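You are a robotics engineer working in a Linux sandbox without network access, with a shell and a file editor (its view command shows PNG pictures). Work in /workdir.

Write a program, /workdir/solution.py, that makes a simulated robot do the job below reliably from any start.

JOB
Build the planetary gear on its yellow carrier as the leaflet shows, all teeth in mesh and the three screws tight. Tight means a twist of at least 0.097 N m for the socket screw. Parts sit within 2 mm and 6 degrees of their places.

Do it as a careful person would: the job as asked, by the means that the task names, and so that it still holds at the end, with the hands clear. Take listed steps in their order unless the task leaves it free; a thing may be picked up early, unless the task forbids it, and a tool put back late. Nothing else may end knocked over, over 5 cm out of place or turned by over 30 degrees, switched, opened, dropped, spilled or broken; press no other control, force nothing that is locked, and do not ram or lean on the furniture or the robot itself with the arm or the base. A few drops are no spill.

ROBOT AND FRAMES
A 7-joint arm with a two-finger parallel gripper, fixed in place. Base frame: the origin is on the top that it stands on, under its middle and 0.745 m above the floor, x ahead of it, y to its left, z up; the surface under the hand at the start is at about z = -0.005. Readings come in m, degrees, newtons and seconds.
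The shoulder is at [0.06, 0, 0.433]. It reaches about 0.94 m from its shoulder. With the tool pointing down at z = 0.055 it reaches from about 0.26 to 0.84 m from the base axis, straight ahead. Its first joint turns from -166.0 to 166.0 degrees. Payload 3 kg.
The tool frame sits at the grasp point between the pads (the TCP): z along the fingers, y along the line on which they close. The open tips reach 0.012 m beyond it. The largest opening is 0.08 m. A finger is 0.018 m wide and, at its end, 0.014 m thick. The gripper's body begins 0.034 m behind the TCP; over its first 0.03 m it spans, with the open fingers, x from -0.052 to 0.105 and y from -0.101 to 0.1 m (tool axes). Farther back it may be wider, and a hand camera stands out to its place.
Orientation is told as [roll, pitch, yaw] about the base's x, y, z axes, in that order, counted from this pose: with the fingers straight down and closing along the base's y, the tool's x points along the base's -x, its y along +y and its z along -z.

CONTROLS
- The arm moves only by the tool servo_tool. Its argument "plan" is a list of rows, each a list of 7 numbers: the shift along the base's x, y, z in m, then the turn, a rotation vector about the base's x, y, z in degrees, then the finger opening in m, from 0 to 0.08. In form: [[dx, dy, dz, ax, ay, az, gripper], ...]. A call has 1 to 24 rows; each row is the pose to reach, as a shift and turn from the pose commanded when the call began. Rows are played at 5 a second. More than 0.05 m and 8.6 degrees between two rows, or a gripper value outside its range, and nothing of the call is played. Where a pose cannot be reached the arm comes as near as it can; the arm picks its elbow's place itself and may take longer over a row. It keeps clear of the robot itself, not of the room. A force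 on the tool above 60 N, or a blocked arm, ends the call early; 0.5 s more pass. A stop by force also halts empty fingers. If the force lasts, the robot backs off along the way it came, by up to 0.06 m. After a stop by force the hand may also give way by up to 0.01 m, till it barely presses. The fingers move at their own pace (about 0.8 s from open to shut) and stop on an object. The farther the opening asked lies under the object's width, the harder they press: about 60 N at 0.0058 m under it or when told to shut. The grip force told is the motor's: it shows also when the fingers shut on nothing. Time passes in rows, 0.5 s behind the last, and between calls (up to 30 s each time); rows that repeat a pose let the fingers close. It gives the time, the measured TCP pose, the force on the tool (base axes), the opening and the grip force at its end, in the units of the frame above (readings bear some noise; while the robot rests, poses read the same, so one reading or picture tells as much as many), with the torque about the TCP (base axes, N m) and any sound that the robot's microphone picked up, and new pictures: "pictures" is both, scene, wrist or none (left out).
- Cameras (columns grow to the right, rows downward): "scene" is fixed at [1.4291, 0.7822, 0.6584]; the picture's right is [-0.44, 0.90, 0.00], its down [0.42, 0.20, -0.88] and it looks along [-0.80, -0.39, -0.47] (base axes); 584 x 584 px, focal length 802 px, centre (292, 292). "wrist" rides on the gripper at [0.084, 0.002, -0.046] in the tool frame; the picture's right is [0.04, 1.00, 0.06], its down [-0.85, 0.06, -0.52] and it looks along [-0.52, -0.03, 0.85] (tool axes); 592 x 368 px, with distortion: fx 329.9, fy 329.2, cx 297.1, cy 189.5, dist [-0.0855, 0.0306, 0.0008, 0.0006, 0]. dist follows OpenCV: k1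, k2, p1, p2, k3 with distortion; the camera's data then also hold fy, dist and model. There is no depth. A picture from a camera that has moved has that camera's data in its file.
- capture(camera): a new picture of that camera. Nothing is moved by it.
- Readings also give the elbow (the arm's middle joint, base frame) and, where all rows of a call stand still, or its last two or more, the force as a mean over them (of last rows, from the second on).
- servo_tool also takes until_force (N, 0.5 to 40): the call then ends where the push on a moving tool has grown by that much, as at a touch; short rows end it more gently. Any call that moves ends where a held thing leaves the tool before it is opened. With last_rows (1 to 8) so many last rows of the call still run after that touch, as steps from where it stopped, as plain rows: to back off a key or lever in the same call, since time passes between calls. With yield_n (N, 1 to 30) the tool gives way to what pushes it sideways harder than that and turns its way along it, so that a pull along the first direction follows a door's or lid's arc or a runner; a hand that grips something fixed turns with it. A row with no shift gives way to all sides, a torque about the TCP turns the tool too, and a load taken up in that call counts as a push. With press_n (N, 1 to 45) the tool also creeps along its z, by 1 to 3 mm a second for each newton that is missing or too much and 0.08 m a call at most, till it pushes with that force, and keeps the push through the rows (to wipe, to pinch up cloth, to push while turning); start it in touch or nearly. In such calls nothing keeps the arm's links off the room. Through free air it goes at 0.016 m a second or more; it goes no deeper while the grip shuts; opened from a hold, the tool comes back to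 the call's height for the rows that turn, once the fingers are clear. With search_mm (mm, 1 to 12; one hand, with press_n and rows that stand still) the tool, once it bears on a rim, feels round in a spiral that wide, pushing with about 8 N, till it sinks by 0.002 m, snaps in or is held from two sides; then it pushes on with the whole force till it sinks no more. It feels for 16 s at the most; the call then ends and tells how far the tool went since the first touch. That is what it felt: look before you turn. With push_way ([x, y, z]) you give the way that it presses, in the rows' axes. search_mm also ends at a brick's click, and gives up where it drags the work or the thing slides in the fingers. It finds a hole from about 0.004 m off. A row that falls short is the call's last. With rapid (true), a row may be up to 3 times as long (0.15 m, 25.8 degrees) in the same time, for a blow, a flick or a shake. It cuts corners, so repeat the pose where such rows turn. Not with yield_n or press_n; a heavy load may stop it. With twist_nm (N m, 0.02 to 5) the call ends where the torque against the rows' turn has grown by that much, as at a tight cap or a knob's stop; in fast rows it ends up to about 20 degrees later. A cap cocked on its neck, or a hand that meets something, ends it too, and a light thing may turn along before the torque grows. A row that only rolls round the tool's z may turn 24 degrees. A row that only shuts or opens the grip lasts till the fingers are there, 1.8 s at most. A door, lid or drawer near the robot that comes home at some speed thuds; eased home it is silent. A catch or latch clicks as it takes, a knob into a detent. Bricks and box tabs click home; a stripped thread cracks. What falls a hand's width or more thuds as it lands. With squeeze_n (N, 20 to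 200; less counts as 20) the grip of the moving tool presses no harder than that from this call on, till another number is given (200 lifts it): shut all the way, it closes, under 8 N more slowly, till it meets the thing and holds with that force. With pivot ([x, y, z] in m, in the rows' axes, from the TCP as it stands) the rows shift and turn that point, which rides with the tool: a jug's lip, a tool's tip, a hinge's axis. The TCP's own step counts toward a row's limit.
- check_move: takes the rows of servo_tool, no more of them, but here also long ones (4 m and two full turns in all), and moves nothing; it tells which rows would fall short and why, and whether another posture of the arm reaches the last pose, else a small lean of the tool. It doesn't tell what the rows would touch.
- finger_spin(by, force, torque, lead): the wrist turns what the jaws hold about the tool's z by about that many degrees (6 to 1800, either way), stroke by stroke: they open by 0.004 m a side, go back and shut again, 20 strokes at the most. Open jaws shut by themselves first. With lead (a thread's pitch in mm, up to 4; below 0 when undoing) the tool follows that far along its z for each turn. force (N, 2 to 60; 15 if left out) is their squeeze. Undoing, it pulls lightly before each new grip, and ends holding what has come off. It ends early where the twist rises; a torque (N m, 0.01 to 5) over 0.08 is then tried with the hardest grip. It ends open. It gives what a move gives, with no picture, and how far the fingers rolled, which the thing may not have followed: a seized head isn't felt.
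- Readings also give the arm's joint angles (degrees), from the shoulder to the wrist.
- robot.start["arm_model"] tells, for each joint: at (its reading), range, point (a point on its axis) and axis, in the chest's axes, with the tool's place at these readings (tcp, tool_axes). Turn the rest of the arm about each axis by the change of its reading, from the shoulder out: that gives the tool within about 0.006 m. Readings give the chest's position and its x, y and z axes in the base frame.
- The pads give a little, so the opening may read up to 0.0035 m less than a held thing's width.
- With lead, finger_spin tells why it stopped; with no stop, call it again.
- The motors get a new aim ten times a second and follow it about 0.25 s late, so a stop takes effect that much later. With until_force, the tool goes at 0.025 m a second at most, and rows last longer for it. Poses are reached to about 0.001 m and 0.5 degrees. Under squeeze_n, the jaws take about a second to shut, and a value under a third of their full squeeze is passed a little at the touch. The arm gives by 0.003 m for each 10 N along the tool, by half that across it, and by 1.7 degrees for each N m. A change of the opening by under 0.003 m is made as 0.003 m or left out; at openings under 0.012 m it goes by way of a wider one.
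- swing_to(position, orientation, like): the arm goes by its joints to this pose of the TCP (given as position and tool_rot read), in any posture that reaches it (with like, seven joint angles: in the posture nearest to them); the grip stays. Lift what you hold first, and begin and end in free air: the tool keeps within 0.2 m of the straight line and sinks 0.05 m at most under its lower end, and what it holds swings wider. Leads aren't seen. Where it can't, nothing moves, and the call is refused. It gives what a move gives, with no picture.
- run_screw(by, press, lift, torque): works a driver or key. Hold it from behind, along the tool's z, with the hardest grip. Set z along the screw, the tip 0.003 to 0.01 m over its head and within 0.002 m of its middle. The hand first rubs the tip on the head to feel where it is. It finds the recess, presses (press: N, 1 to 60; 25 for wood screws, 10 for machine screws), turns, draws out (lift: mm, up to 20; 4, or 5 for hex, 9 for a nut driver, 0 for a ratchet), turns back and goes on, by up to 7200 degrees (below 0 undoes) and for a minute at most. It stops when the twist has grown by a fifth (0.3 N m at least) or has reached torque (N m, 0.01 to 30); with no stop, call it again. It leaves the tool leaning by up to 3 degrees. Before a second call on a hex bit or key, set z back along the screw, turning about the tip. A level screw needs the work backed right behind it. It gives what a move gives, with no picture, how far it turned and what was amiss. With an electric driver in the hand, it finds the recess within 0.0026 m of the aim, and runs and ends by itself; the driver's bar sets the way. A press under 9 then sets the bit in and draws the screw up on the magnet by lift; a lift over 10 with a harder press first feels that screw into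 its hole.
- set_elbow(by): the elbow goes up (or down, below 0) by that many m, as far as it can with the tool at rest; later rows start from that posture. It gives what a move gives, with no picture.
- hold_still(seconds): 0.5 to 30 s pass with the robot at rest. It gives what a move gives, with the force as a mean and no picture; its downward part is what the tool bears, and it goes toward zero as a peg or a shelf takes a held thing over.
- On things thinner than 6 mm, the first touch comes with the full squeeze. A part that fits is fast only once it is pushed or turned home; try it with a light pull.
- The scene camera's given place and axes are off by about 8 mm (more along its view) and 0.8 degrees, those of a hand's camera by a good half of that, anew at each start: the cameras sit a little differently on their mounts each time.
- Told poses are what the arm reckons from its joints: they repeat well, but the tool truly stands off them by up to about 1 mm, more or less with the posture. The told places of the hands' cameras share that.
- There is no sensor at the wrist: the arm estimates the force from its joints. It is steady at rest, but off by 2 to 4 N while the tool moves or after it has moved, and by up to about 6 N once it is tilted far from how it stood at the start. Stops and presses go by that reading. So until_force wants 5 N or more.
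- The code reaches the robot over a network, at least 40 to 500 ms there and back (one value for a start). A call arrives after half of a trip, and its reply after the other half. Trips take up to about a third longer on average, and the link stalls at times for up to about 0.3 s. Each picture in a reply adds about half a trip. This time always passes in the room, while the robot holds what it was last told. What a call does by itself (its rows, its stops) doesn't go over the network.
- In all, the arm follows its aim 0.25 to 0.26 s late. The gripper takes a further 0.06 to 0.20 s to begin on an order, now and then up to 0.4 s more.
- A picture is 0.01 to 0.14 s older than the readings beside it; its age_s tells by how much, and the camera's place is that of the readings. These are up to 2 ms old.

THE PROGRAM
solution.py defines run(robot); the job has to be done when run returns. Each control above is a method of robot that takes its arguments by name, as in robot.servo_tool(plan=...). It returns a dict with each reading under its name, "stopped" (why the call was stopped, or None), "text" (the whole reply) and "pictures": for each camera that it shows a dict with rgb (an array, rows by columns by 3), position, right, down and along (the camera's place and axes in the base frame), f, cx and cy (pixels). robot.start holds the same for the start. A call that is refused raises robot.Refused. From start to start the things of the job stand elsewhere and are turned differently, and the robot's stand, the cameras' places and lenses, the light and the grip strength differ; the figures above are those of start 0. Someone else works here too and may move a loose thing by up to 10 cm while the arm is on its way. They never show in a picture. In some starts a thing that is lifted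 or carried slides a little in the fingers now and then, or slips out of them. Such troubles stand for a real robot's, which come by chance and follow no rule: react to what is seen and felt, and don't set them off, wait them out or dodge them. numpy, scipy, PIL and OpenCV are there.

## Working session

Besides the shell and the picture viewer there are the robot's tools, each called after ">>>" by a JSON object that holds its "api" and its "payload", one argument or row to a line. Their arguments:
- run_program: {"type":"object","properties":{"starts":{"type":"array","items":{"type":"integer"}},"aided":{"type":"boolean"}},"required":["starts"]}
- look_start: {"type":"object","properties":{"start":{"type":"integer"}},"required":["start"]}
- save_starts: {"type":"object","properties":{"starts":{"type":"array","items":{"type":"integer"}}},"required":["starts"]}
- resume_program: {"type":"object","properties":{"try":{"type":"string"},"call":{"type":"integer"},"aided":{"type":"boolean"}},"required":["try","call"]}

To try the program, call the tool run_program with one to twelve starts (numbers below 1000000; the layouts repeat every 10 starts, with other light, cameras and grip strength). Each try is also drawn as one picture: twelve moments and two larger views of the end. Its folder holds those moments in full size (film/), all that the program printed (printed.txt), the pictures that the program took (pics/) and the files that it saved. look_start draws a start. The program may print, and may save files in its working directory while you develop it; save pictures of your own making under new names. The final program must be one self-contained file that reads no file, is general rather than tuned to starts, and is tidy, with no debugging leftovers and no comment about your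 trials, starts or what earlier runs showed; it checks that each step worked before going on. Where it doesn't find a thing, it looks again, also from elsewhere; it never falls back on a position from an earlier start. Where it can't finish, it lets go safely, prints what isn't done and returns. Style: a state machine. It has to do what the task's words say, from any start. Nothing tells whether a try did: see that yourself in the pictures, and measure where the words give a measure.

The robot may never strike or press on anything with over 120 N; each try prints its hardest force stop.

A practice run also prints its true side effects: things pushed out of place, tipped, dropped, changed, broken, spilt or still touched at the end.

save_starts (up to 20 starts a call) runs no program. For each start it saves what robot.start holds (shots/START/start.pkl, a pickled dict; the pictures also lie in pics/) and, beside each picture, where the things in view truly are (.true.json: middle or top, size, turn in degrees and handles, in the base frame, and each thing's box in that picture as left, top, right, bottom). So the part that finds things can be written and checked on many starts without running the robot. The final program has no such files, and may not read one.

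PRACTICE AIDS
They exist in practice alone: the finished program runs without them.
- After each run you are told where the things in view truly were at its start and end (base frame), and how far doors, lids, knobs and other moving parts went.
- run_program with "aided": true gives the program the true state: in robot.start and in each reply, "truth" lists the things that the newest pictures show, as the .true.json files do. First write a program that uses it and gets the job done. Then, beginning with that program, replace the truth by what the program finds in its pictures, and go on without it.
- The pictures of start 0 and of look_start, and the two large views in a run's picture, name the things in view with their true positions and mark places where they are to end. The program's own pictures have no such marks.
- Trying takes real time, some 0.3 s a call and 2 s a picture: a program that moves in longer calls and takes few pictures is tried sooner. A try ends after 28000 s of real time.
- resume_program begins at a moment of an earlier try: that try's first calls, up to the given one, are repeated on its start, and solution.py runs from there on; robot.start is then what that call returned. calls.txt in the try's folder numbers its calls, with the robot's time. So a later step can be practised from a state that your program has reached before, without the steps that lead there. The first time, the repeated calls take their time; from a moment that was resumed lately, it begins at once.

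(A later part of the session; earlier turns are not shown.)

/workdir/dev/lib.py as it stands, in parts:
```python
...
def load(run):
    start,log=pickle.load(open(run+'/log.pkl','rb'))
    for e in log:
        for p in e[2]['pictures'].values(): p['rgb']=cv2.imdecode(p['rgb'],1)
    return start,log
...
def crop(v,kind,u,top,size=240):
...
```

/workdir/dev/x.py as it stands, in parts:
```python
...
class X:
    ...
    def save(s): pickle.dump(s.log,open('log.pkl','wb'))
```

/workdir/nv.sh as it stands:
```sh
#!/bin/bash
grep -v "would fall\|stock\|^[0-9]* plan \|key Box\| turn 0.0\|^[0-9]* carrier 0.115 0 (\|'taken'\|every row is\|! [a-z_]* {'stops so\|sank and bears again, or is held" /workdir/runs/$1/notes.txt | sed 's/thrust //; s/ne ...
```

```bash
cd /workdir && cat src/h_job.py; cat dev/spy.py
```

```text
# ---------------------------------------------------------------------------- the job

def backed_off(poses, distance):
    return shifted(poses, -tool_axes(poses)[..., 2] * distance)


def turned(pose, angles, axis=None):
    """The pose turned by each of the angles about an upright axis, or about its own."""
    axis = pose[:3] if axis is None else axis
    poses = pose + np.outer(angles, [0, 0, 0, 1, 0, 0])
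    poses[:, :3] = axis + Rotation.from_rotvec(np.outer(angles, UP), degrees=True).apply(pose[:3] - axis)
    return poses


class Job:
    """The states of the job. Each does one step, checks it and returns the next state."""

    def __init__(self, robot):
        self.robot = robot
        self.bench = Bench(robot)
        self.arm, self.body = self.bench.arm, self.bench.body
        self.views = []
        self.calibrated = False
        self.kind = self.number = self.part = None  # what is being fitted, and on which pin
        self.hold = self.pick = self.put = None  # how it is held, and the poses that take and seat it
        self.rise = 0.0  # how far above its seat the fingers have to let go
        self.proud = np.inf  # how far the head of the screw stands off the keeper
        self.tight = set()
        self.setbacks = 0

    # ---- getting to know the bench

    def find_carrier(self):
        bench = self.bench
        spots = [spot for picture in self.robot.start["pictures"].values() for spot in spot_carrier(View(picture))]
        spots = [spot for _, spot in sorted(spots, key=lambda peak: -peak[0])]
        spots += list(heading(np.array([0, 35, -35, 70, -70])) * 0.5 + UP * (BENCH_GUESS + CARRIER_HEIGHT))
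        for spot in spots:
            view = bench.look_down_at(spot, 0.39, SURVEY_HEIGHT)
            for _, centre in spot_carrier(view) if view else ():
                found = find_bolt_circle(view, Carrier(centre), 0.03)
                if found:
                    bench.carrier = found[0]
                    self.views = [view] + bench.overview(30, 0.3)
                    bench.leaflet = bench.leaflet or find_leaflet(self.views, bench.carrier)
                    return self.calibrate_camera
        raise Trouble("the carrier is not found")

    def calibrate_camera(self):
        bench, views = self.bench, []
        centre = bench.carrier.centre
        stands = ((-80, 0, 0.22), (0, 0, 0.19), (0, 35, 0.2), (0, 15, 0.3),
                  (90, 0, 0.2), (180, 0, 0.2), (180, 20, 0.2), (90, 30, 0.2))
        for yaw, pitch, distance in stands:
            yaws = bearing(centre[:2] - SHOULDER) + yaw + np.array([0, -20, 20])
            poses = self.body.aimed_at(centre, distance, poses_at(centre, yaws, [pitch, pitch - 10, pitch + 10]))
            pose = bench.easiest(poses, np.array([0, 1, 1, 1, 2, 2, 1, 2, 2]) / 2, 0.029)
            if pose is not None:
                bench.travel(pose)
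                views.append(bench.snap())
        bench.mount, bench.carrier = calibrate(views, bench.carrier)
        bench.cast = colour_cast(views, bench.carrier)
        NOTE("calibrated", bench.mount, bench.carrier, bench.cast)
        rough, bench.leaflet = bench.leaflet, None
        for view in self.views:
            bench.correct(view)
        bench.leaflet = find_leaflet(self.views, bench.carrier) or rough
        for view in self.views:
            bench.correct(view)
        self.calibrated = True
        return self.find_parts

    def find_parts(self):
        bench, close = self.bench, []
        views, self.views = self.views, []
        for turn, distance, feet in ((30, 0.3, ()), (0, 0.36, (0,)), (15, 0.16, (0, 9))):
            if feet or not views:
                views += bench.overview(turn, distance)
            feet = (0, 9) if self.setbacks else feet
            bench.take_stock(views, feet)
            for part in sorted(bench.loose, key=lambda part: apart(part.top, self.arm.pose)):
                if all(apart(part.top, spot) > 0.075 for spot in close):
                    near = [other.top for other in bench.loose if apart(other.top, part.top) < 0.09]
                    close.append(np.mean(near, axis=0))
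                    view = bench.look_down_at(close[-1], 0.27, bench.carrier.bench + 0.17)
                    views += [view] * bool(view)
            complete = bench.take_stock(views, feet)
            screws = np.array([part.top for part in bench.loose if part.kind is SCREW])
            if len(screws) == 3 and apart(screws, screws.mean(axis=0)).max() < 0.045:
                bench.key = find_key(views, bench.carrier, screws)
            NOTE("key", bench.key, "leaflet", bench.leaflet)
            if complete:
                break
        return self.choose_part

    # ---- planning

    def opening(self, spare):
        return self.kind.grip[0] * self.bench.unit + 2 * spare

    def raised(self, poses):
        """Where the part is off its peg or out of its hole."""
        return shifted(poses, UP * (22 if self.kind is SCREW else 16) * MM)

    def viewing(self, poses):
        """Where the camera has the part in view on the way to these grips."""
        poses = backed_off(poses, 0.055 + 1.2 * self.kind.radius * MM)
        poses[..., 2] = np.maximum(poses[..., 2], self.bench.carrier.bench + TALLEST_PART + TIP)
        return poses

    def above_work(self, pose):
        """The pose lifted until the part, held as in its seat, is over all that is built."""
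        bench, centre = self.bench, self.bench.carrier.centre
        highest = max(post.top[2] for post in bench.obstacles()
                      if isinstance(post, Post) and apart(post.top, centre) < CARRIER_RADIUS)
        height = self.put[2] + highest - centre[2] - self.kind.seat * bench.unit + 10 * MM
        return shifted(pose, UP * (height - pose[2]))

    def plan_grasp(self, part):
        """The best way to take the part and to put it in, as (cost, hold, pose)."""
        bench, kind = self.bench, part.kind
        obstacles = bench.obstacles(without=part)
        twists = {PLANET: (90, -90), RING: (90, -90), KEEPER: range(0, 120, 15)}.get(kind, (0,))
        best = (np.inf, None, None)
        for pitch in (0, 6, -6, 12, -12, 24, 32, 38, 44, 50, 56):
            lean = abs(pitch) / 15
            for twist in twists if lean < best[0] else ():
                hold = Hold(pitch, twist)
                poses = hold.poses(part, bench.carrier.bench + 2 * MM)
                stands = (shifted(poses, UP * 2 * MM), self.raised(poses), self.viewing(poses))
                gaps = np.min([self.body.clearance(stand, self.opening(3.5 * MM), obstacles) for stand in stands], axis=0)
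                cost = lean + np.maximum(bench.strain(poses), bench.strain(stands[2]))
                cost += np.abs(poses[:, 3] - self.arm.pose[3]) / 300
                cost += np.where(gaps > 1.5 * MM, 5 * MM / np.maximum(gaps, MM), np.inf)
                if cost.min() < best[0]:
                    cost += self.plan_fitting(part, hold)[0]
                    best = min(best, (cost.min(), hold, poses[cost.argmin()]), key=lambda plan: plan[0])
        return best

    def plan_fitting(self, part, hold):
        """The best pose to let go of the part in its seat, as (cost, pose, how far above the seat)."""
        bench, obstacles = self.bench, self.bench.obstacles(without=part)
        seated = hold.poses(bench.seat(part.kind, self.number))
        strain = bench.strain(seated) + np.abs(seated[:, 3] - self.arm.pose[3]) / 300
        best = (np.inf, None, None)
        for penalty, rise in enumerate(np.array([0, 4, 7, 10, 13] if part.kind is RING else [0, 1, 2]) * MM):
            poses = shifted(seated, UP * rise)
            gaps, sides = (self.body.clearance(shifted(poses, UP * lift), self.opening(2 * MM), obstacles)
                           for lift in (0, 5 * MM))
            cost = strain + penalty / 2 + np.where(gaps > 0.4 * MM, 3 * MM / np.maximum(sides, MM / 2), np.inf)
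            best = min(best, (cost.min(), poses[cost.argmin()], rise), key=lambda plan: plan[0])
        return best

    def seated_pose(self, yaw):
        """The pose near that yaw that has the part, as it was gripped, in its seat."""
        seat, count = self.bench.seat(self.kind, self.number), self.kind.teeth[0]
        turn = yaw - self.pick[3]
        if count:
            turn += wrap(seat.turn - self.part.turn - turn, 360 / count)
        return shifted(turned(self.pick, [turn], self.part.top)[0], seat.top - self.part.top)

    def holds(self):
        return self.bench.load is not None and -3.6 * MM < self.arm.width - self.opening(0) < 1.5 * MM

    def shortfall(self):
        """How much lower the part in the hand has to go."""
        return self.arm.measured[2] - self.put[2] - self.rise

    # ---- one part after the other

    def choose_part(self):
        bench = self.bench
        for kind, number in bench.fitted:
            if kind is SCREW and number not in self.tight:
                self.kind, self.number = kind, number
                return self.reach_screw
        self.kind = next((kind for kind in ORDER if bench.wanted(kind)), None)
        if self.kind is None:
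            return self.stand_clear
        self.number = bench.wanted(self.kind)[0]
        parts = [part for part in bench.loose if part.kind is self.kind]
        NOTE("=====", self.kind.name, self.number)
        if not parts:
            raise Trouble(f"no {self.kind.name} is found")
        plans = [(*self.plan_grasp(part), part) for part in parts]
        cost, self.hold, self.pick, self.part = min(plans, key=lambda plan: plan[0])
        NOTE("plan", cost, self.hold, self.pick)
        if not np.isfinite(cost):
            raise Trouble(f"no way to grip a {self.kind.name} is found")
        return self.look_at_part

    def look_at_part(self):
        bench, part = self.bench, self.part
        front = self.viewing(self.pick)
        shifts = np.array([(0, side, back) for back in (-0.1, -0.4) for side in (0.42, -0.42)])
        shifts *= np.linalg.norm(front[:3] - self.pick[:3]) + 0.046
        aside = bench.easiest(shifted([front] * 4, shifts @ tool_axes(front).T), np.array([0, 0, 1, 1]), 0.008)
        views = []
        for pose in (backed_off(front, 0.05) if aside is None else aside, front):
            bench.travel(pose)
            views.append(bench.snap())
        found = measure(views, part, 7 * MM, (4 if self.setbacks else 2) * MM)
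        if not found:
            bench.mistaken.append(part)
            raise Trouble(f"the {part.kind.name} is not where it was")
        part.top, part.turn = found.top, found.turn
        seen_from = self.pick
        cost, self.hold, self.pick = self.plan_grasp(part)
        NOTE("replan", cost, self.hold, self.pick)
        if not np.isfinite(cost):
            raise Trouble(f"no way to grip the {part.kind.name} is found")
        return self.grasp if np.abs(self.pick - seen_from)[3:].max() < 31 else self.look_at_part

    def grasp(self):
        arm, bench, part = self.arm, self.bench, self.part
        arm.opening = self.opening(3.5 * MM)
        arm.go([self.viewing(self.pick)], 0.1)
        over = shifted(self.pick, UP * (part.kind.grip[1] + 5) * MM)
        if arm.feel(over) or arm.feel(self.pick) and arm.measured[2] > self.pick[2] + 1.5 * MM:
            raise Trouble(f"the hand met something at the {part.kind.name}")
        arm.jaws(0, squeeze_n=200 if part.kind is RING else 40)
        NOTE("grasped", arm.width / bench.unit, (arm.measured - self.pick) * [1000, 1000, 1000, 1, 1, 1], arm.force)
        self.pick = arm.measured
        rims = part.top + spokes(12) * part.kind.radius * part.unit
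        bench.load = (np.vstack([rims, rims - UP * part.kind.height * part.unit]) - self.pick[:3]) @ tool_axes(self.pick)
        if not self.holds():
            raise Trouble(f"the {part.kind.name} is not in the fingers")
        bench.loose.remove(part)
        clear = shifted(self.viewing(arm.pose), UP * 0.01)
        arm.go([self.raised(arm.pose)], 0.03)
        arm.go([clear], 0.1)
        return self.carry

    def carry(self):
        cost, self.put, self.rise = self.plan_fitting(self.part, self.hold)
        NOTE("fitting", cost, self.put, self.rise)
        if not np.isfinite(cost):
            raise Trouble(f"no way to fit the {self.kind.name} is found")
        self.bench.look_at_carrier(self.put)
        self.put = self.seated_pose(self.put[3])
        self.bench.travel(self.above_work(self.put))
        if not self.holds():
            raise Trouble(f"the {self.kind.name} has slipped out")
        return self.insert

    def insert(self):
        arm, kind = self.arm, self.kind
        arm.go([shifted(self.put, UP * ((kind.entry - kind.seat) * self.bench.unit + 9 * MM))], 0.05)
        stopped = arm.feel(shifted(self.put, UP * (self.rise - 1.5 * MM)))
        NOTE("inserted", stopped, (arm.measured - self.put) * [1000, 1000, 1000, 1, 1, 1], arm.force)
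        return self.release if self.shortfall() < 2 * MM else self.coax

    def coax(self):
        """Feels round for the hole, and rocks teeth into mesh."""
        arm, kind = self.arm, self.kind
        for reach, angle in ((3, 3), (6, 8)):
            arm.play([arm.pose] * 2, press_n=9, search_mm=reach, push_way=[0, 0, -1])
            NOTE("searched", (arm.reading["stopped"] or "")[18:50], (arm.measured - self.put) * [1000, 1000, 1000, 1, 1, 1])
            if self.shortfall() > 2 * MM and kind in (SUN, RING, KEEPER):
                angles = angle * np.sin(np.linspace(0, 4 * np.pi, 24)) * 17 / kind.teeth[1]
                axis = self.bench.seat(kind, self.number).top
                arm.play(turned(arm.pose, angles, axis), press_n=6, push_way=[0, 0, -1])
                NOTE("rocked", (arm.reading["stopped"] or "")[18:50], (arm.measured - self.put) * [1000, 1000, 1000, 1, 1, 1])
            if not self.holds():
                break
            if self.shortfall() < 2 * MM:
                return self.release
        raise Trouble(f"the {kind.name} does not go in")

    def release(self):
        arm, bench = self.arm, self.bench
        arm.jaws(self.opening(2 * MM))
        bench.load = None
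        bench.fitted.append((self.kind, self.number))
        self.setbacks = 0
        arm.go([self.above_work(arm.pose)], 0.06)
        arm.opening = WIDE_OPEN
        bench.look_at_carrier(self.put)
        return self.press_ring if self.kind is RING else self.choose_part

    def touch(self, point, yaws, opening, force=6):
        """Comes down on a point with the finger tips; tells the height at which they bear."""
        arm, bench = self.arm, self.bench
        arm.opening = opening
        over = bench.easiest(poses_at(point + UP * (TIP + 12 * MM), yaws, [0]), 0, -np.inf)
        if over is None:
            raise Trouble("the work is out of reach")
        bench.travel(over)
        if not arm.feel(shifted(over, -UP * 20 * MM), force):
            raise Trouble(f"the {self.kind.name} is not felt")
        height = arm.measured[2] - TIP
        arm.go([over], 0.06)
        return height

    def press_ring(self):
        bench, seat = self.bench, self.bench.seat(RING, 0)
        self.arm.jaws(0)
        for turn in bench.carrier.turn + 60 + 120 * np.arange(3):
            rim = seat.top + heading(turn) * (RING.radius - 4) * bench.unit
            height = self.touch(rim, [turn, turn + 180], 0, 10)
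            NOTE("ring", (height - rim[2]) / MM)
        self.arm.opening = WIDE_OPEN
        return self.choose_part

    # ---- the screws

    def reach_screw(self):
        """Feels the keeper beside the screw, so that the fingers can work just clear of it."""
        bench = self.bench
        face = bench.carrier.pins()[self.number] + UP * SCREW.entry * bench.unit
        stands = poses_at(face + UP * TIP, bench.seat(SCREW, self.number).turn + np.array([0, 180]), [0])
        stand = min(stands, key=lambda pose: bench.strain(turned(pose, [-STROKE / 2, 0, STROKE / 2])).max())
        self.arm.opening = self.opening(2.3 * MM)
        bench.look_at_carrier(stand)
        face[:2] = bench.carrier.pins()[self.number][:2]
        yaw = stand[3] + wrap(bench.seat(SCREW, self.number).turn - stand[3], 180)
        height = self.touch(face + UP * 3 * MM, [yaw], self.opening(2.3 * MM))
        NOTE("keeper", (height - face[2]) / MM)
        if height - face[2] > 4 * MM:
            raise Trouble("the fingers do not get down to the keeper")
        self.put = np.array([*face[:2], height + TIP, *self.arm.pose[3:]])
        self.proud = np.inf
        return self.gauge_screw

    def gauge_screw(self):
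        """Feels how far the head still stands off the keeper."""
        arm, head = self.arm, SCREW_HEAD * self.bench.carrier.scale
        over = shifted(self.put, UP * (head + 10 * MM))
        arm.go([shifted(arm.pose, UP * (over[2] - arm.pose[2])), over], 0.06)
        arm.jaws(0, squeeze_n=20)
        arm.feel(self.put, 6)
        before, self.proud = self.proud, arm.measured[2] - self.put[2] - head
        NOTE("proud", self.proud / MM)
        arm.go([shifted(self.put, UP * (head + self.proud + 3 * MM))], 0.06)
        arm.jaws(self.opening(2.3 * MM))
        if self.proud < -2 * MM:
            self.bench.fitted.remove((SCREW, self.number))
            raise Trouble("the screw is not in its hole")
        if self.proud > max(0.8 * MM, before - 0.3 * MM):
            raise Trouble("the screw does not go down")
        if arm.feel(shifted(self.put, UP * 1.7 * MM)):
            raise Trouble("the fingers met something at the screw")
        return self.run_down if self.proud > 0.8 * MM or 0.3 * MM < self.proud < before - 0.3 * MM else self.tighten

    def run_down(self):
        """Turns the screw down with a light grip, which slips once the head bears."""
        arm, wide = self.arm, self.opening(2.3 * MM)
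        angles = np.array([-1, 1, 3, 3, 3, 1, -1, -3, -3, -3]) * STROKE / 6
        strokes = turned(arm.pose, np.tile(angles, 2))
        turns = self.proud / (SCREW_LEAD * self.bench.carrier.scale)
        for _ in range(int(turns * 360 / (2 * STROKE)) + 2):
            stopped = arm.play(strokes, np.tile([wide] * 4 + [0] * 5 + [wide], 2), squeeze_n=20)
            if stopped or apart(arm.measured, arm.pose) > 2.5 * MM:
                raise Trouble("the fingers met something at the screw")
        return self.gauge_screw

    def twist(self):
        return np.mean([self.robot.hold_still(seconds=0.5)["wrist_torque"][2] for _ in range(3)])

    def tighten(self):
        """Short strokes with the hardest grip, until the twist that the wrist is left with is enough."""
        arm, wide, twists = self.arm, self.opening(2.3 * MM), []
        stroke = turned(arm.pose, np.array([1, 1, 1, 1, 0, -1, -1, -1]) * LAST_STROKE / 2)
        while len(twists) < 3 or np.mean(twists[-3:]) < TIGHT:
            if len(twists) == 12:
                raise Trouble("the screw does not get tight")
            arm.play(stroke, [wide] * 2 + [0] * 6, squeeze_n=200)
            wound = self.twist()
            NOTE("wound", round(wound, 2), arm.width, arm.reading["finger_force"], arm.measured[3] - arm.pose[3])
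            arm.play([arm.pose], [wide])
            twists.append(wound - arm.reading["wrist_torque"][2])
        NOTE("twists", np.round(twists, 2))
        self.tight.add(self.number)
        self.setbacks = 0
        arm.go([shifted(arm.pose, UP * 0.04)], 0.06)
        arm.opening = WIDE_OPEN
        return self.choose_part

    # ---- when a step has not worked

    def back_away(self):
        arm = self.arm
        if self.bench.carrier:
            height = self.bench.carrier.bench + 0.16
            arm.go([shifted(arm.pose, UP * max(0.01, height - arm.pose[2]))], 0.06)

    def let_go(self):
        """Sets down what is in the hand where it came from, and gets the hand clear."""
        arm, bench = self.arm, self.bench
        if self.holds():
            self.back_away()
            bench.travel(self.viewing(self.pick))
            arm.feel(self.raised(self.pick))
            if arm.feel(shifted(self.pick, -UP * MM)) and arm.measured[2] > self.pick[2] + 4 * MM:
                arm.play([arm.pose] * 2, press_n=9, search_mm=5, push_way=[0, 0, -1])
        if bench.load is not None:
            arm.jaws(min(arm.width + 6 * MM, WIDE_OPEN))
        bench.load = None
        self.back_away()
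        arm.jaws(WIDE_OPEN)

    def recover(self):
        self.let_go()
        return self.find_carrier_again if self.calibrated else self.find_carrier

    def find_carrier_again(self):
        bench, before = self.bench, self.bench.carrier
        for distance in (0.33, 0.42):
            view = bench.look_down_at(before.centre, distance, before.bench + 0.17)
            carrier = view and locate_carrier(view, before, 0.13)
            if carrier:
                bench.carrier = replace(carrier, centre=np.append(carrier.centre[:2], before.centre[2]))
                return self.find_parts
        raise Trouble("the carrier is not found")

    # ---- the end

    def stand_clear(self):
        self.back_away()
        return None

    def give_up(self):
        self.let_go()
        return None

    def undone(self):
        missing = [f"{len(self.bench.wanted(kind))} x {kind.name} not fitted" for kind in ORDER if self.bench.wanted(kind)]
        return missing + [f"screw {number + 1} not tight" for number in range(3) if number not in self.tight]


def run(robot):
    job = Job(robot)
    state = job.find_carrier
    while state:
        try:
            state = state()
        except (Trouble, robot.Refused) as trouble:
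            NOTE("TROUBLE", trouble)
            job.setbacks += 1
            state = job.recover if job.setbacks < 5 else job.give_up if job.setbacks < 7 else None
    if job.undone():
        print("Not done:", "; ".join(job.undone()))


_run = run
def run(robot):
    import pickle, time, traceback
    log = []
    class Spy:
        start = robot.start
        Refused = robot.Refused
        def __getattr__(self, name):
            def call(**kw):
                r = getattr(robot, name)(**kw)
                st = [f.name for f in traceback.extract_stack()[:-1]]
                log.append((name, kw, r, st[len(st) - 1 - st[::-1].index('run'):], _state() if name == 'capture' else {}))
                TAG['n'] = len(log); r['real'] = __import__('os').times().elapsed
                extra = {k: v for k, v in r.items() if k not in KNOWN and not k.startswith('stopped')}
                if extra or r.get('stopped') and 'as was asked' not in r['stopped']: NOTE('!', st[-3], (r.get('stopped') or '')[:70], extra)
                return r
            return call
    try:
        _run(Spy())
    except BaseException:
        NOTE(traceback.format_exc())
        print('CRASH')
    finally:
        for e in log:
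            for p in e[2]['pictures'].values():
                p['rgb'] = cv2.imencode('.png', p['rgb'])[1]
        pickle.dump((globals().get("_ST", robot.start), log), open('log.pkl', 'wb'))
        NOTE('cpu', round(time.process_time()))
TAG = {'n': 0}
KNOWN = ['real', 'text', 'time', 'position', 'tool_rot', 'contact_force', 'wrist_torque', 'opening', 'finger_force', 'joint angles', 'elbow', "joints allow a turn about the tool's z of", 'chest position', 'chest axes', 'truth', 'pictures', 'mean force', 'taken', 'every row is in reach', 'stops so far', 'the tool went since the first touch']
def restore(job, s):
    b = job.bench; K = {k.name: k for k in ORDER}
    mk = lambda p: Part(K[p[0]], np.array(p[1]), *p[2:])
    b.mount, b.cast, b.carrier = s['mount'], s['cast'], Carrier(*s['carrier'])
    b.leaflet, b.key = s['leaflet'] and Box(*s['leaflet']), [Post(*s['key'][0]), Box(*s['key'][1])] if s['key'] and len(s['key']) == 2 else []
    b.fitted = [(K[k], n) for k, n in s['fitted']]; b.loose = [mk(p) for p in s['loose']]
    job.kind, job.number, job.pick, job.tight = K.get(s['kind']), s['number'], s['pick'], s['tight']
    job.part = s['part'] and next((p for p in b.loose if apart(p.top, s['part'][1]) < 1e-6), mk(s['part']))
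_init = Job.__init__
def _keep(self, robot):
    _init(self, robot); TAG['job'] = self
Job.__init__ = _keep
def _state():
    j = TAG['job']; b = j.bench; c = b.carrier
    pp = lambda p: p and (p.kind.name, p.top.copy(), p.unit, p.turn)
    bb = lambda x: x and (x.centre, x.half, x.axes)
    return dict(mount=b.mount, cast=b.cast, carrier=c and (c.centre, c.turn, c.scale), kind=j.kind and j.kind.name, number=j.number,
                part=pp(j.part), pose=j.arm.measured, cmd=j.arm.pose.copy(), width=j.arm.width, fitted=[(k.name, n) for k, n in b.fitted],
                loose=[pp(p) for p in b.loose], leaflet=bb(b.leaflet), key=b.key and [(b.key[0].top, b.key[0].radius), bb(b.key[1])], pick=j.pick, tight=set(j.tight))
def NOTE(*a):
    import re
    text = re.sub(r'\s+', ' ', ' '.join(map(str, a)))
    text = re.sub(r'-?\d+\.\d{3,}(e-?\d+)?', lambda m: '%.4g' % round(float(m[0]), 4), text)
    with open('notes.txt', 'a') as f: print(TAG['n'], text, file=f)
np.set_printoptions(precision=4, suppress=True, linewidth=170, legacy='1.25')
if hasattr(Job, 'exp'):
    _exp = Job.exp
    def _guard(self):
        try: return _exp(self)
        except Exception as e: raise SystemError(e)
    Job.exp = _guard
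```

View /workdir/start0/pics/000_scene.png

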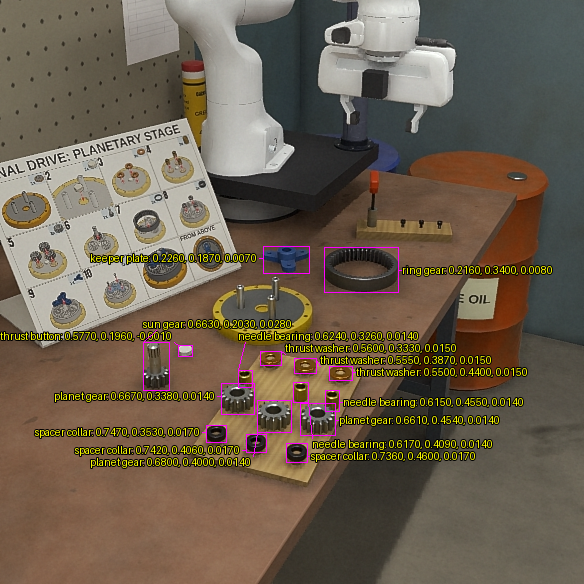

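```bash
cd /workdir && ls runs | tr '\n' ' '; ./nv.sh 016_start26 140 | tail -170; cat dev/lib.py dev/mkres.py dev/exp.py
```

```text
002_start0 003_start0 004_start0 005_start0 006_start1 006_start10 006_start2 006_start3 006_start4 006_start5 006_start6 006_start7 006_start8 006_start9 007_start0 008_start0 008_start8 009_start0 009_start8 010_start0 011_start0 012_start0 013_start0 014_start0 015_start0 016_start20 016_start21 016_start22 016_start23 016_start24 016_start25 016_start26 016_start27 016_start28 016_start29 017_start26 018_start26 019_start26 020_start26 021_start26 165 searched [-1.482 3.386 1.003 -1.372 0. -0.1 ]
170 ===== bearing 0
176 measure bearing [ 0.3791 -0.1733 0.0214] moved [-0.8245 -0.4435 -0.1634] bias [-0.2112] support 0.85
176 replan 0.9281 (0, 0) [ 0.3791 -0.1733 0.0221 18. 0. 0. ]
180 grasped 17.02 [ 0.2453 1.599 -2.834 1.4 0. 0.1 ] [-0.19 0.68 0.79]
182 fitting 0.611 [ 0.5279 0.1586 0.0359 20.35 0. 0. ] 0.0
189 inserted True [ 0.6924 1.559 30.37 1.349 -0.1 0.3 ] [1.2 0.7 1.7]
190 searched it sank and bears again, or is h [-0.2076 -1.741 -0.8252 1.249 0. 0. ]
195 ===== bearing 1
201 measure bearing [ 0.3346 -0.1423 0.0211] moved [-0.2546 0.5738 -0.4379] bias [-0.1951] support 0.82
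201 replan 1.218 (0, 0) [ 0.3346 -0.1423 0.0219 18. 0. 0. ]
205 grasped 16.59 [-0.0246 -0.0185 0.2409 0. 0.1 0. ] [ 0.19 1.03 -1.72]
207 fitting 0.6111 [ 0.5131 0.1053 0.0359 20.38 0. 0. ] 0.0
214 inserted False [ 0.0415 0.2513 -0.6997 0.122 0.1 -0.1 ] [0.4 0.7 3.5]
219 ===== bearing 2
225 measure bearing [ 0.2713 -0.0568 0.0207] moved [ 0.2075 1.022 -0.9095] bias [-0.2091] support 0.85
225 replan 2.503 (12, 0) [ 0.2738 -0.0566 0.0229 6. 12. 0. ]
229 grasped 17.02 [-0.0179 -0.3277 0.3075 -0.1 0.1 -0.1 ] [1.06 1.66 0.44]
231 fitting 0.6305 [ 0.5694 0.1198 0.0374 8.392 12. 0. ] 0.0
238 inserted False [-0.1455 -0.3201 -1.071 0.0081 -0.2 0.1 ] [1.9 0.8 0.6]
243 ===== planet 0
249 measure planet [ 0.3194 -0.2184 0.0206] moved [-0.5073 -0.5272 -0.94 ] bias [-0.6931] support 0.71
249  turn -11.31 0.63
249 replan 0.7329 (0, -90) [ 0.3194 -0.2184 0.0223 -5.313 0. 0. ]
253 grasped 41.06 [0.3281 0.0825 0.1029 0.1131 0. 0.1 ] [ 1.14 -0.21 2.81]
255 fitting 0.2967 [ 0.5279 0.1588 0.0368 14.38 0. 0. ] 0.0
262 inserted False [ 0.1782 -0.022 -1.102 -0.194 0. 0.1 ] [ 1.2 -1.3 -0.5]
267 ===== planet 1
273 measure planet [ 0.2705 -0.1633 0.019 ] moved [ 0.6276 -0.4184 -2.618] bias [-0.6535] support 0.71
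273  turn -2.939 0.6129
273 replan 1.859 (6, 90) [ 0.2717 -0.1635 0.0214 -8.939 6. 0. ]
277 grasped 41.06 [ 0.2542 -0.2313 0.1584 0.1394 0. 0.1 ] [ 1.3 1.38 -1.04]
279 fitting 0.4333 [ 0.5138 0.1064 0.0376 50.37 6. 0. ] 0.0
286 inserted False [ 0.0298 0.3861 -1.48 -0.1375 0. -0.1 ] [ 0.2 -0.5 -2.4]
291 ===== planet 2
297 measure planet [ 0.2354 -0.1081 0.0214] moved [-0.7613 -0.2436 -0.1689] bias [-0.101] support 0.72
297  turn -10.92 0.7595
297 replan 2.659 (24, 90) [ 0.2332 -0.1062 0.0255 -40.92 24. 0. ]
301 grasped 41.06 [ 0.0116 0.3097 0.312 -0.1776 0. 0. ] [0.74 1.09 1.5 ]
303 fitting 0.4065 [ 0.5638 0.1203 0.0392 -21.64 24. 0. ] 0.0
310 inserted False [ 0.2341 0.1173 -0.1307 0.316 0.1 0.2 ] [1.1 0.8 2.3]
315 ===== sun 0
321 measure sun [ 0.4276 -0.0322 0.0519] moved [-0.9933 -0.6262 -0.5964] bias [-0.0212] support 0.97
321  turn 9.792 0.653
321 replan 0.4977 (0, 0) [ 0.4276 -0.0322 0.0451 -20.21 0. 0. ]
325 grasped 16.17 [ 0.3642 0.4316 -0.0331 0.1076 0.1 0.1 ] [-0.68 -0.48 -0.09]
327 fitting 0.2142 [ 0.5358 0.1281 0.0683 -15.63 0. 0. ] 0.0
334 inserted False [ 0.1423 0.1062 -0.4582 0.1379 -0.1 -0.2 ] [1.3 2.8 0.8]
339 ===== ring 0
345 measure ring [0.7228 0.158 0.014 ] moved [ 0.4231 -0.3861 -2.356] bias [0.6043] support 0.44
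345  turn 1.493 0.7183
345 replan 4.721 (12, 90) [ 0.7147 0.1053 0.0096 -11.36 12. 0. ]
350 grasped 12.45 [ 0.4547 0.4402 0.5743 0.2643 -0.3 0. ] [-0.05 -1.01 0.9 ]
352 fitting 2.731 [ 0.5477 0.0759 0.0438 10.09 12. 0. ] 0.013
359 inserted False [ 0.2229 0.0605 11.94 -0.0487 0. 0. ] [ 0.4 -0.4 -3.1]
369 ring 0.4603
373 ring 0.5603
377 ring 0.5603
377 ===== collar 0
383 measure collar [ 0.2723 -0.2518 0.0193] moved [-1.299 -2.744 0.0235] bias [0.0954] support 0.93
383 replan 1.014 (0, 0) [ 0.2723 -0.2518 0.0247 42. 0. 0. ]
387 grasped 22.87 [ 0.1694 0.1489 -0.34 0.1 0.1 0.2 ] [1.88 0.93 0.73]
389 fitting 0.5728 [ 0.528 0.1585 0.0481 62.33 0. 0. ] 0.0
396 inserted True [ 0.2357 0.3045 -0.2398 0.0687 -0.1 -0.2 ] [0.3 0.4 0.4]
401 ===== collar 1
407 measure collar [ 0.231 -0.2047 0.0198] moved [-1.369 -1.881 0.5363] bias [0.0317] support 0.92
407 replan 1.712 (0, 0) [ 0.231 -0.2047 0.0253 126. 0. 0. ]
411 grasped 22.87 [ 0.3903 -0.0632 0.1472 0.2 -0.2 -0.2 ] [-1.66 0.46 0.88]
413 fitting 0.6374 [ 0.5131 0.1056 0.0481 86.29 0. 0. ] 0.0
420 inserted True [-0.0076 0.5699 0.473 0.0066 -0.2 0. ] [2.1 0.4 0.3]
425 ===== collar 2
431 measure collar [ 0.1898 -0.158 0.0201] moved [-1.374 -1.419 0.8342] bias [-0.0187] support 0.94
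431 replan 2.95 (-12, 0) [ 0.1898 -0.1605 0.0271 90. -12. 0. ]
435 grasped 22.87 [ 0.2448 0.7193 -0.5557 -0.1 -0.2 0.1 ] [ 1.89 -0.61 0.85]
437 fitting 0.6592 [ 0.5684 0.1172 0.0496 122.4 -12. 0. ] 0.0
444 inserted True [ 0.3513 -0.231 0.5709 -0.1799 -0.1 0.1 ] [0.3 1.8 1.3]
449 ===== keeper plate 0
455 measure keeper plate [0.5641 0.3097 0.0143] moved [ 0.4505 0.1043 -0.1959] bias [-0.1054] support 1.0
455  turn 15.2 1
455 replan 0.8259 (0, 30) [ 0.5641 0.3097 0.0159 165.2 0. 0. ]
459 grasped 32.34 [ 0.6203 -0.4489 0.5786 -0.3 -0.2 -0.1 ] [0.7 2.06 1.18]
461 fitting 0.4142 [ 0.5358 0.1276 0.065 134.5 0. 0. ] 0.0
468 inserted True [ 0.5465 -0.0136 0.7203 -0.4244 -0.2 0.2 ] [1. 1.4 0.4]
473 ===== screw 0
479 measure screw [0.8019 0.3239 0.022 ] moved [ 0.8195 -0.6979 0.3075] bias [-0.116] support 1.03
479 replan 2.689 (12, 0) [ 0.7995 0.3239 0.0305 180. 12. 0. ]
483 grasped 8.723 [ 0.4463 0.2533 -0.2485 -0.4 -0.3 0.1 ] [-0.53 0.29 0.44]
485 fitting 0.634 [ 0.5277 0.1613 0.0709 104.4 12. 0. ] 0.0
492 inserted True [ 0.669 -0.1534 0.824 -0.2994 -0.2 0.3 ] [ 0.1 0.4 -0.8]
504 keeper 1.755
507 proud 5.86
535 proud 0.0596
542 wound 0.25 0.007 43.0 0.1052
547 wound 0.14 0.007 42.6 -0.2948
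552 wound 0.09 0.0078 43.2 -0.3948
557 wound 0.05 0.0078 42.4 -0.1948
562 wound 0.04 0.0078 43.3 -0.1948
567 wound 0.02 0.0078 43.4 -0.1948
572 wound -0.06 0.0078 43.0 -0.1948
577 wound 0.12 0.0078 43.5 0.0052
582 wound 0.16 0.0078 42.8 0.0052
587 wound 0.12 0.007 43.2 -0.2948
592 wound 0.2 0.007 43.4 -0.2948
597 wound 0.14 0.0078 43.0 -0.3948
598 TROUBLE the screw does not get tight
624 key [Post(top=array([0.7121, 0.4022, 0.0972]), radius=0.0094, bore=-1.0), Box(centre=array([0.7121, 0.4022, 0.0972]), half=array([0.0115
631 keeper 1.655
634 proud -0.0404
641 wound 0.15 0.007 42.8 -0.1217
646 wound 0.07 0.007 43.3 -0.4217
651 wound 0.12 0.007 42.9 -0.3217
656 wound 0.12 0.0078 42.8 -0.2217
661 wound 0.15 0.0078 42.9 -0.2217
666 wound 0.05 0.007 43.0 -0.2217
671 wound 0.22 0.007 43.0 -0.3217
676 wound -0.04 0.007 43.3 -0.2217
681 wound 0.09 0.007 42.5 -0.4217
686 wound 0.11 0.007 42.9 -0.2217
691 wound 0.2 0.007 42.8 -0.2217
696 wound 0.11 0.007 43.0 -0.3217
697 TROUBLE the screw does not get tight
723 key [Post(top=array([0.7121, 0.4022, 0.0972]), radius=0.0094, bore=-1.0), Box(centre=array([0.7121, 0.4022, 0.0972]), half=array([0.0115
730 keeper 1.755
733 proud -0.1404
740 wound 0.11 0.0078 42.7 -0.3718
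745 wound 0.11 0.0078 43.1 -0.2718
750 wound 0.1 0.0078 43.2 -0.2718
755 wound -0.01 0.007 42.9 -0.4718
760 wound 0.05 0.007 42.6 -0.3718
765 wound 0.09 0.007 43.1 -0.1718
770 wound 0.07 0.007 43.1 0.0282
775 wound 0.01 0.007 43.4 -0.4718
780 wound 0.12 0.007 42.9 -0.1718
785 wound 0.16 0.007 43.2 -0.2718
790 wound 0.21 0.007 42.9 -0.1718
795 wound 0.05 0.007 43.3 -0.3718
796 TROUBLE the screw does not get tight
822 key [Post(top=array([0.7121, 0.4022, 0.0972]), radius=0.0094, bore=-1.0), Box(centre=array([0.7121, 0.4022, 0.0972]), half=array([0.0115
829 keeper 1.555
832 proud -0.0404
839 wound 0.14 0.007 43.4 0.0198
844 wound 0.15 0.007 43.1 -0.1802
849 wound 0.19 0.007 43.4 -0.2802
854 wound 0.08 0.0078 43.0 -0.2802
859 wound 0.27 0.007 43.0 -0.1802
864 wound 0.16 0.007 42.9 -0.3802
869 wound 0.14 0.007 43.3 -0.0802
874 wound 0.23 0.007 43.1 -0.3802
879 wound 0.29 0.007 42.5 -0.0802
884 wound 0.05 0.0078 42.7 -0.1802
889 wound 0.11 0.0078 42.7 -0.0802
894 wound 0.1 0.007 42.6 -0.0802
895 TROUBLE the screw does not get tight
921 key [Post(top=array([0.7121, 0.4022, 0.0972]), radius=0.0094, bore=-1.0), Box(centre=array([0.7121, 0.4022, 0.0972]), half=array([0.0115
928 keeper 1.655
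931 proud -0.1404
938 wound 0.24 0.007 43.1 -0.2917
943 wound 0.16 0.007 43.3 -0.1917
948 wound 0.14 0.007 42.6 -0.1917
953 wound 0.08 0.007 43.1 -0.0917
958 wound 0.1 0.007 42.7 -0.2917
963 wound 0.06 0.007 42.8 -0.2917
968 wound 0.15 0.007 42.5 -0.2917
973 wound 0.18 0.007 42.9 -0.3917
978 wound 0.16 0.007 42.9 -0.0917
983 wound 0.2 0.007 42.6 -0.0917
988 wound 0.08 0.007 43.1 -0.3917
993 wound 0.28 0.007 42.8 -0.1917
994 TROUBLE the screw does not get tight
996 cpu 134
import glob,pickle,json,sys,os
_ns=globals()
for _f in sorted(glob.glob('/workdir/src/*.py')): exec(compile(open(_f).read(),_f,'exec'),_ns)
from PIL import Image
np.set_printoptions(precision=4,suppress=True,linewidth=170)
import warnings; warnings.simplefilter('ignore')
def load(run):
    start,log=pickle.load(open(run+'/log.pkl','rb'))
    for e in log:
        for p in e[2]['pictures'].values(): p['rgb']=cv2.imdecode(p['rgb'],1)
    return start,log
def truth(i): return json.load(open(f'/workdir/shots/{i%10}/pics/000_scene.true.json'))['things']
def show(colours): return np.clip(np.exp(np.nan_to_num(colours))-12,0,255).astype(np.uint8)
def grid(ims,cols,out='/workdir/v/m.png'):
    h=max(i.shape[0] for i in ims);w=max(i.shape[1] for i in ims)
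    W=np.zeros((h*((len(ims)+cols-1)//cols),w*cols,3),np.uint8)
    for j,i in enumerate(ims): W[j//cols*h:j//cols*h+i.shape[0],j%cols*w:j%cols*w+i.shape[1]]=i
    Image.fromarray(W).save(out)
def survey_of(k,tags=('survey',)):
    mount,car,cast=pickle.load(open('/workdir/dev/cache.pkl','rb'))[k]
    start,log=load(f'/workdir/runs/006_start{k}')
    views=[]
    for e in log:
        if e[0]=='capture' and e[4]['k'] in tags:
            v=View(e[2]['pictures']['wrist']); v.remount(mount); v.cast=cast.astype(np.float32)
            pose=np.array([*last['position'],*last['tool_rot'][::-1]])
            for side in (1,-1): v.blank(finger_points(last['opening'],side,2)@tool_axes(pose).T+pose[:3])
            views.append(v)
        if 'position' in e[2]: last=e[2]
    return views,Carrier(*car),start
exec(open('/workdir/dev/spy.py').read(),_ns)
def NOTE(*a): print(*a)
def job_at(start,log,i):
    # i: index (1-based) of a capture call
    last=next(e[2] for e in log[:i][::-1] if 'position' in e[2])
    class R:
        Refused=Exception
        def capture(self,camera): return log[i-1][2]
    R.start=start
    j=Job(R()); s=log[i-1][4]; restore(j,s); j.arm.reading=last; j.arm.pose=s['pose']
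    return j
def caps(log,name): return [i for i,e in enumerate(log,1) if e[0]=='capture' and name in e[3]]
def view_at(start,log,i): return job_at(start,log,i).bench.snap()
def crop(v,kind,u,top,size=240):
    R=min(kind.radius,70)*u*1.25+0.003
    p=Plan(v,top,R,2*R/size); im=show(p.colours).copy()
    px=lambda q:tuple(((v.to_height(q,top[2])[:2]-top[:2]+R)/p.step*16).round().astype(int).tolist())
    for radius,depth,mix,side in kind.edges:
        c=top-UP*depth*u
        for q in c+spokes(24)*radius*u: cv2.circle(im,px(q),8,(0,255,255),-1,shift=4)
        pts=trace_circle(v,c,radius*u,1.4*MM,mix,72)
        away=np.cos(np.radians(bearing(pts-c)-bearing(pts-v.place)))
        for q in pts[side*away>=0]: cv2.circle(im,px(q),12,(255,0,0),-1,shift=4)
    return im
def mcase(case):
    views=[]
    for r,s in case[1]:
        p=dict(r['pictures']['wrist']); p['rgb']=cv2.imdecode(p['rgb'],1); v=View(p); v.remount(s['mount']); v.cast=s['cast']
        for side in (1,-1): v.blank(finger_points(s['width'],side,1.5)@tool_axes(s['pose']).T+s['pose'][:3])
        views.append(v)
    k=next(k for k in ORDER if k.name==s['part'][0])
    return views,Part(k,*s['part'][1:4])
# mkres.py run call state  -> dev/res.py that restores the job's state at that capture call
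from lib import *
start,log=load('runs/'+sys.argv[1]); i=int(sys.argv[2])
s=next(e[4] for e in log[:i][::-1] if e[4]); last=dict(next(e[2] for e in log[:i][::-1] if 'position' in e[2]))
if log[i-1][0]!='capture':
    s['cmd']=np.array([*last['position'],s['cmd'][3]+wrap(last['tool_rot'][2]-s['cmd'][3]),0,0]); s['width']=last['opening']
st=dict(start.get('first',start)); pickle.dump((s,st,last),open('/workdir/dev/res.pkl','wb'))
open('/workdir/dev/res.py','w').write(f'''

import pickle as _p
_S, _ST, _LAST = _p.load(open('/workdir/dev/res.pkl', 'rb'))
_b = Bench.__init__
def _bi(self, robot):
    robot.start = _ST
    _b(self, robot)
Bench.__init__ = _bi
_fc = Job.find_carrier
def _first(self):
    Job.find_carrier = _fc
    restore(self, _S)
    self.arm.reading, self.arm.pose, self.arm.opening = _LAST, _S.get('cmd', _S['pose']), min(_S['width'], 0.08)
    return self.{sys.argv[3]}
Job.find_carrier = _first
''')


def exp(self):
    arm, bench = self.arm, self.bench
    pin = bench.carrier.pins()[0]
    def tr():
        r = self.robot.capture(camera='wrist')
        s = [t for t in r['truth'] if t['name'][:8] == 'socket s' and apart(t['centre'], pin) < .02]
        c = [t for t in r['truth'] if t['name'][:8] == 'planet c']
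        tr.carrier = c and (c[0]['centre'][:2], c[0]['yaw'])
        return s[0]['yaw'] if s else np.nan
    stand = shifted(arm.pose, -UP * 1.7 * MM); wide = self.opening(2.3 * MM)
    self.robot.capture(camera='scene')
    y0 = tr(); NOTE('start', stand, y0, tr.carrier)
    past = lambda: wrap(y0 - tr())
    def stroke(depth, angles, squeeze=200, dx=0, dy=0, **kw):
        at = shifted(stand, UP * depth * MM + heading(stand[3]) * dx * MM + heading(stand[3] + 90) * dy * MM)
        rows = turned(at, [angles[0]] * 6 + list(angles[1:]) + [angles[-1]] * 2, stand[:3])
        arm.play(rows, [wide] * 3 + [0] * (len(rows) - 3), squeeze_n=squeeze, **kw)
        t, w = arm.reading['wrist_torque'][2], arm.width
        arm.play([arm.pose], [wide])
        t -= arm.reading['wrist_torque'][2]
        arm.go([at])
        return round(t, 2), round(w / MM, 1)
    def reset():
        for k in range(10):
            stroke(0.4, (-14, -7, 0, 7, 14))
            if past() < -5: break
        for j in range(2): stroke(1.7, (20, 0, -20), 20)
        return k + 1, past()
    at = shifted(stand, UP * 0.4 * MM)
    arm.go(turned(at, [35])); arm.jaws(0, squeeze_n=200)
    out = []
    for a in range(32, -38, -3):
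        arm.play(turned(at, [a]))
        out.append((a, arm.reading['wrist_torque'][2], round(arm.width / MM, 1), past() if a % 2 == 0 else ''))
    NOTE('scan', out)
    arm.jaws(wide)
    for squeeze in (wide, 0):
      for T in (0.15, 0.25, 0.35):
        out = []
        for step in (3, 8, 20):
            arm.go(turned(at, [32])); arm.jaws(squeeze, squeeze_n=200)
            s = arm.play(turned(at, np.arange(32 - step, -33, -step)), twist_nm=T)
            t, w, a = arm.reading['wrist_torque'][2], arm.width, arm.measured[3] - stand[3]
            arm.play([arm.pose], [wide])
            out.append((step, bool(s), round(a), round(t - arm.reading['wrist_torque'][2], 2), round(w / MM, 1), '' if squeeze else past()))
            if s: last = s
        NOTE('twist', squeeze, T, out)
    NOTE(last)
Job.exp = exp
```

```bash
cd /workdir && for s in 20 21 22 23 24 25 27 28 29; do echo "== $s: grasps $(grep -c grasped runs/016_start$s/notes.txt)"; grep TROUBLE runs/016_start$s/notes.txt | cut -c1-70 | sed 's/TROUBLE //' | head -7 | tr '\n' ';'; echo; done; python3 - <<'E'
from PIL import Image
im=Image.open('/workdir/shots/0/pics/000_scene.png').crop((0,110,250,360)).resize((750,750),Image.LANCZOS); im.save('/workdir/v/m.png')
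E
cat dev/m4.py dev/mset.py dev/calls.py
```

```text
== 20: grasps 0

== 21: grasps 14
431 the spacer collar does not go in;452 a move fell short;453 a move fell short;454 a move fell short;455 a move fell short;456 a move fell short;457 a move fell short;
== 22: grasps 18
213 the needle bearing is not in the fingers;667 the screw does not get tight;772 the screw does not get tight;877 the screw does not get tight;982 the screw does not get tight;1087 the screw does not get tight;
== 23: grasps 9
296 a move fell short;297 a move fell short;298 a move fell short;299 a move fell short;300 a move fell short;301 a move fell short;302 a move fell short;
== 24: grasps 19
248 the planet gear is not where it was;368 the sun gear is not where it was;455 the sun gear is not in the fingers;515 a move fell short;516 a move fell short;868 the screw does not get tight;967 the screw does not get tight;
== 25: grasps 14
435 the spacer collar does not go in;456 a move fell short;457 a move fell short;458 a move fell short;459 a move fell short;460 a move fell short;461 a move fell short;
== 27: grasps 18
602 the screw does not get tight;634 a move was stopped (stopped in row 6: the force on the too;739 the screw does not get tight;838 the screw does not get tight;1017 the screw does not get tight;1116 the screw does not get tight;1215 the screw does not get tight;
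== 28: grasps 1
88 a move was stopped (stopped in row 5: the force on the tool;109 a move fell short;110 a move fell short;111 a move fell short;112 a move fell short;113 a move fell short;114 a move fell short;
== 29: grasps 9
141 the thrust washer does not go in;230 the thrust washer is not in the fingers;288 the thrust washer is not in the fingers;352 the thrust washer is not in the fingers;410 the thrust washer is not in the fingers;468 the thrust washer is not in the fingers;
from lib import *
import lib
S=pickle.load(open('mset.pkl','rb')); ims=[]; rows=[]
notes=[]; lib._ns['NOTE']=lambda *a: notes.append(a)
for key,case in S.items():
    if sys.argv[1] not in case[1][0][1]['part'][0] or len(sys.argv)>2 and not key[0].startswith(sys.argv[2]): continue
    views,part=mcase(case); notes.clear(); f=measure(views,part,7*MM,2*MM); n=notes[0]
    rows.append(f"{key[0][9:]}/{key[1]} z{n[4][2]:.1f} b{np.round(n[6],1)} s{n[8]}"+('' if f else ' FAIL'))
    for v in views:
        R=min(part.kind.edges[0][0]*1.5+4,70)*part.unit; im=show(Plan(v,n[2],R,2*R/109).colours).copy(); cv2.putText(im,f'{key[0][9:]}/{key[1]}',(1,9),0,.33,(0,255,0)); cv2.drawMarker(im,(55,55),(255,0,0),0,5); ims.append(im)
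print(' | '.join(rows)); grid(ims[:72],12)
# collects look_at_part views of runs -> mset.pkl
from lib import *
out=pickle.load(open('mset.pkl','rb')) if os.path.exists('mset.pkl') else {}
for run in sys.argv[1:]:
    start,log=pickle.load(open(f'{run}/log.pkl','rb'))
    c=caps(log,'look_at_part'); groups={}
    for i in c:
        p=log[i-1][4]['part']; groups.setdefault((p[0],*p[1]),[]).append(i)
    for g in groups.values():
        if len(g)>=2:
            g=g[:2]; out[(os.path.basename(run),g[1])]=({k:v for k,v in start.items() if k!='pictures'},[(log[i-1][2],log[i-1][4]) for i in g])
pickle.dump(out,open('mset.pkl','wb')); print(len(out))
from lib import *
start,log=load('runs/'+sys.argv[1]); a,b=int(sys.argv[2]),int(sys.argv[3])
for i,(n,kw,r,st,tag) in list(enumerate(log,1))[a-1:b]:
    if 'position' in r: print(i,st[-3:],{k:v for k,v in kw.items() if k!='plan'},len(kw.get('plan',[])),'t',r['time'],r['position'],r['tool_rot'],'F',r['contact_force'],'w',r['opening'],r['finger_force'],(r['stopped'] or '')[:50])
    else: print(i,n)
```

View /workdir/v/m.png

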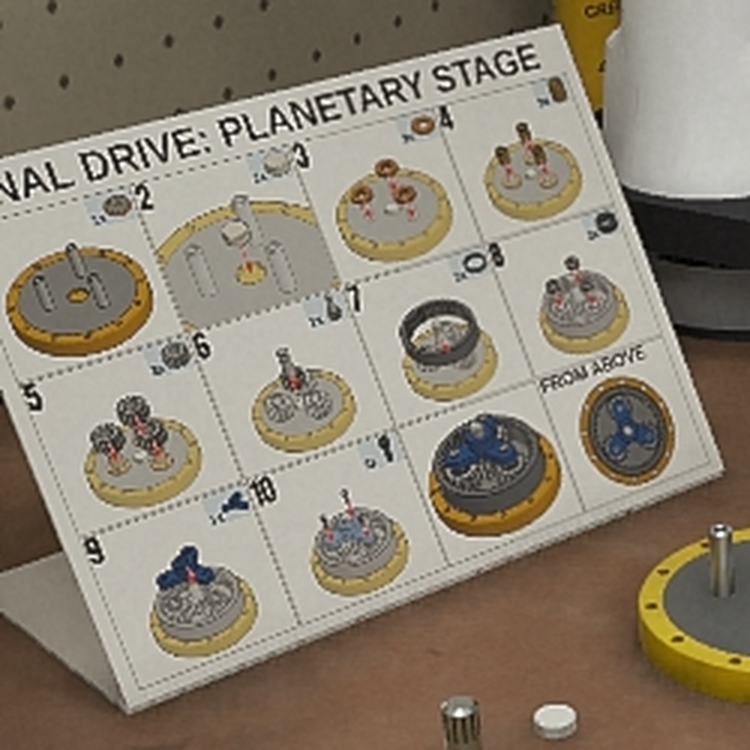

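```bash
cd /workdir && python3 - <<'E'
import pickle,re,collections
c=collections.Counter(); ex={}
for s in (21,22,23,24,25,27,28,29):
    st,log=pickle.load(open(f'runs/016_start{s}/log.pkl','rb'))
    for n,kw,r,*_ in log:
        if r.get('stopped'):
            k=re.sub(r'[-\d.]+','#',r['stopped'])[:210]; c[k]+=1
        for k in r:
            if 'reach' in k or 'short' in k: ex[k]=(n,str(r[k])[:160],r.get('stopped'))
for k,v in c.most_common(): print(v,k)
for k,v in ex.items(): print(k,v)
E
```

```text
117 stopped in row #: the force on the tool changed by as much as was asked; the commanded pose now lies on the row's line, as far along as the tool got
13 stopped in row #: it sank and bears again, or is held from two sides; the commanded pose is now the measured one
2 stopped in row #: the force on the tool passed its limit at # N (the readings are from after the stop); the commanded pose is now the measured one
every row is in reach ('check_move', '', None)
would fall short ('check_move', 'row 7, 8, 9, 10, 11, 12, 13, 14, 15, 16, 17, 18, 19, 20, 21, 22, 23, 24 (row 7: joint 1 at its end (1 is at the shoulder); short by 0.017 m and 5.0 degrees; ano', None)
out of reach, approached as far as the arm can ('servo_tool', 'row 1 (row 1: joint 5, 6 at its end (1 is at the shoulder); short by 0.004 m and 0.0 degrees)', None)
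```

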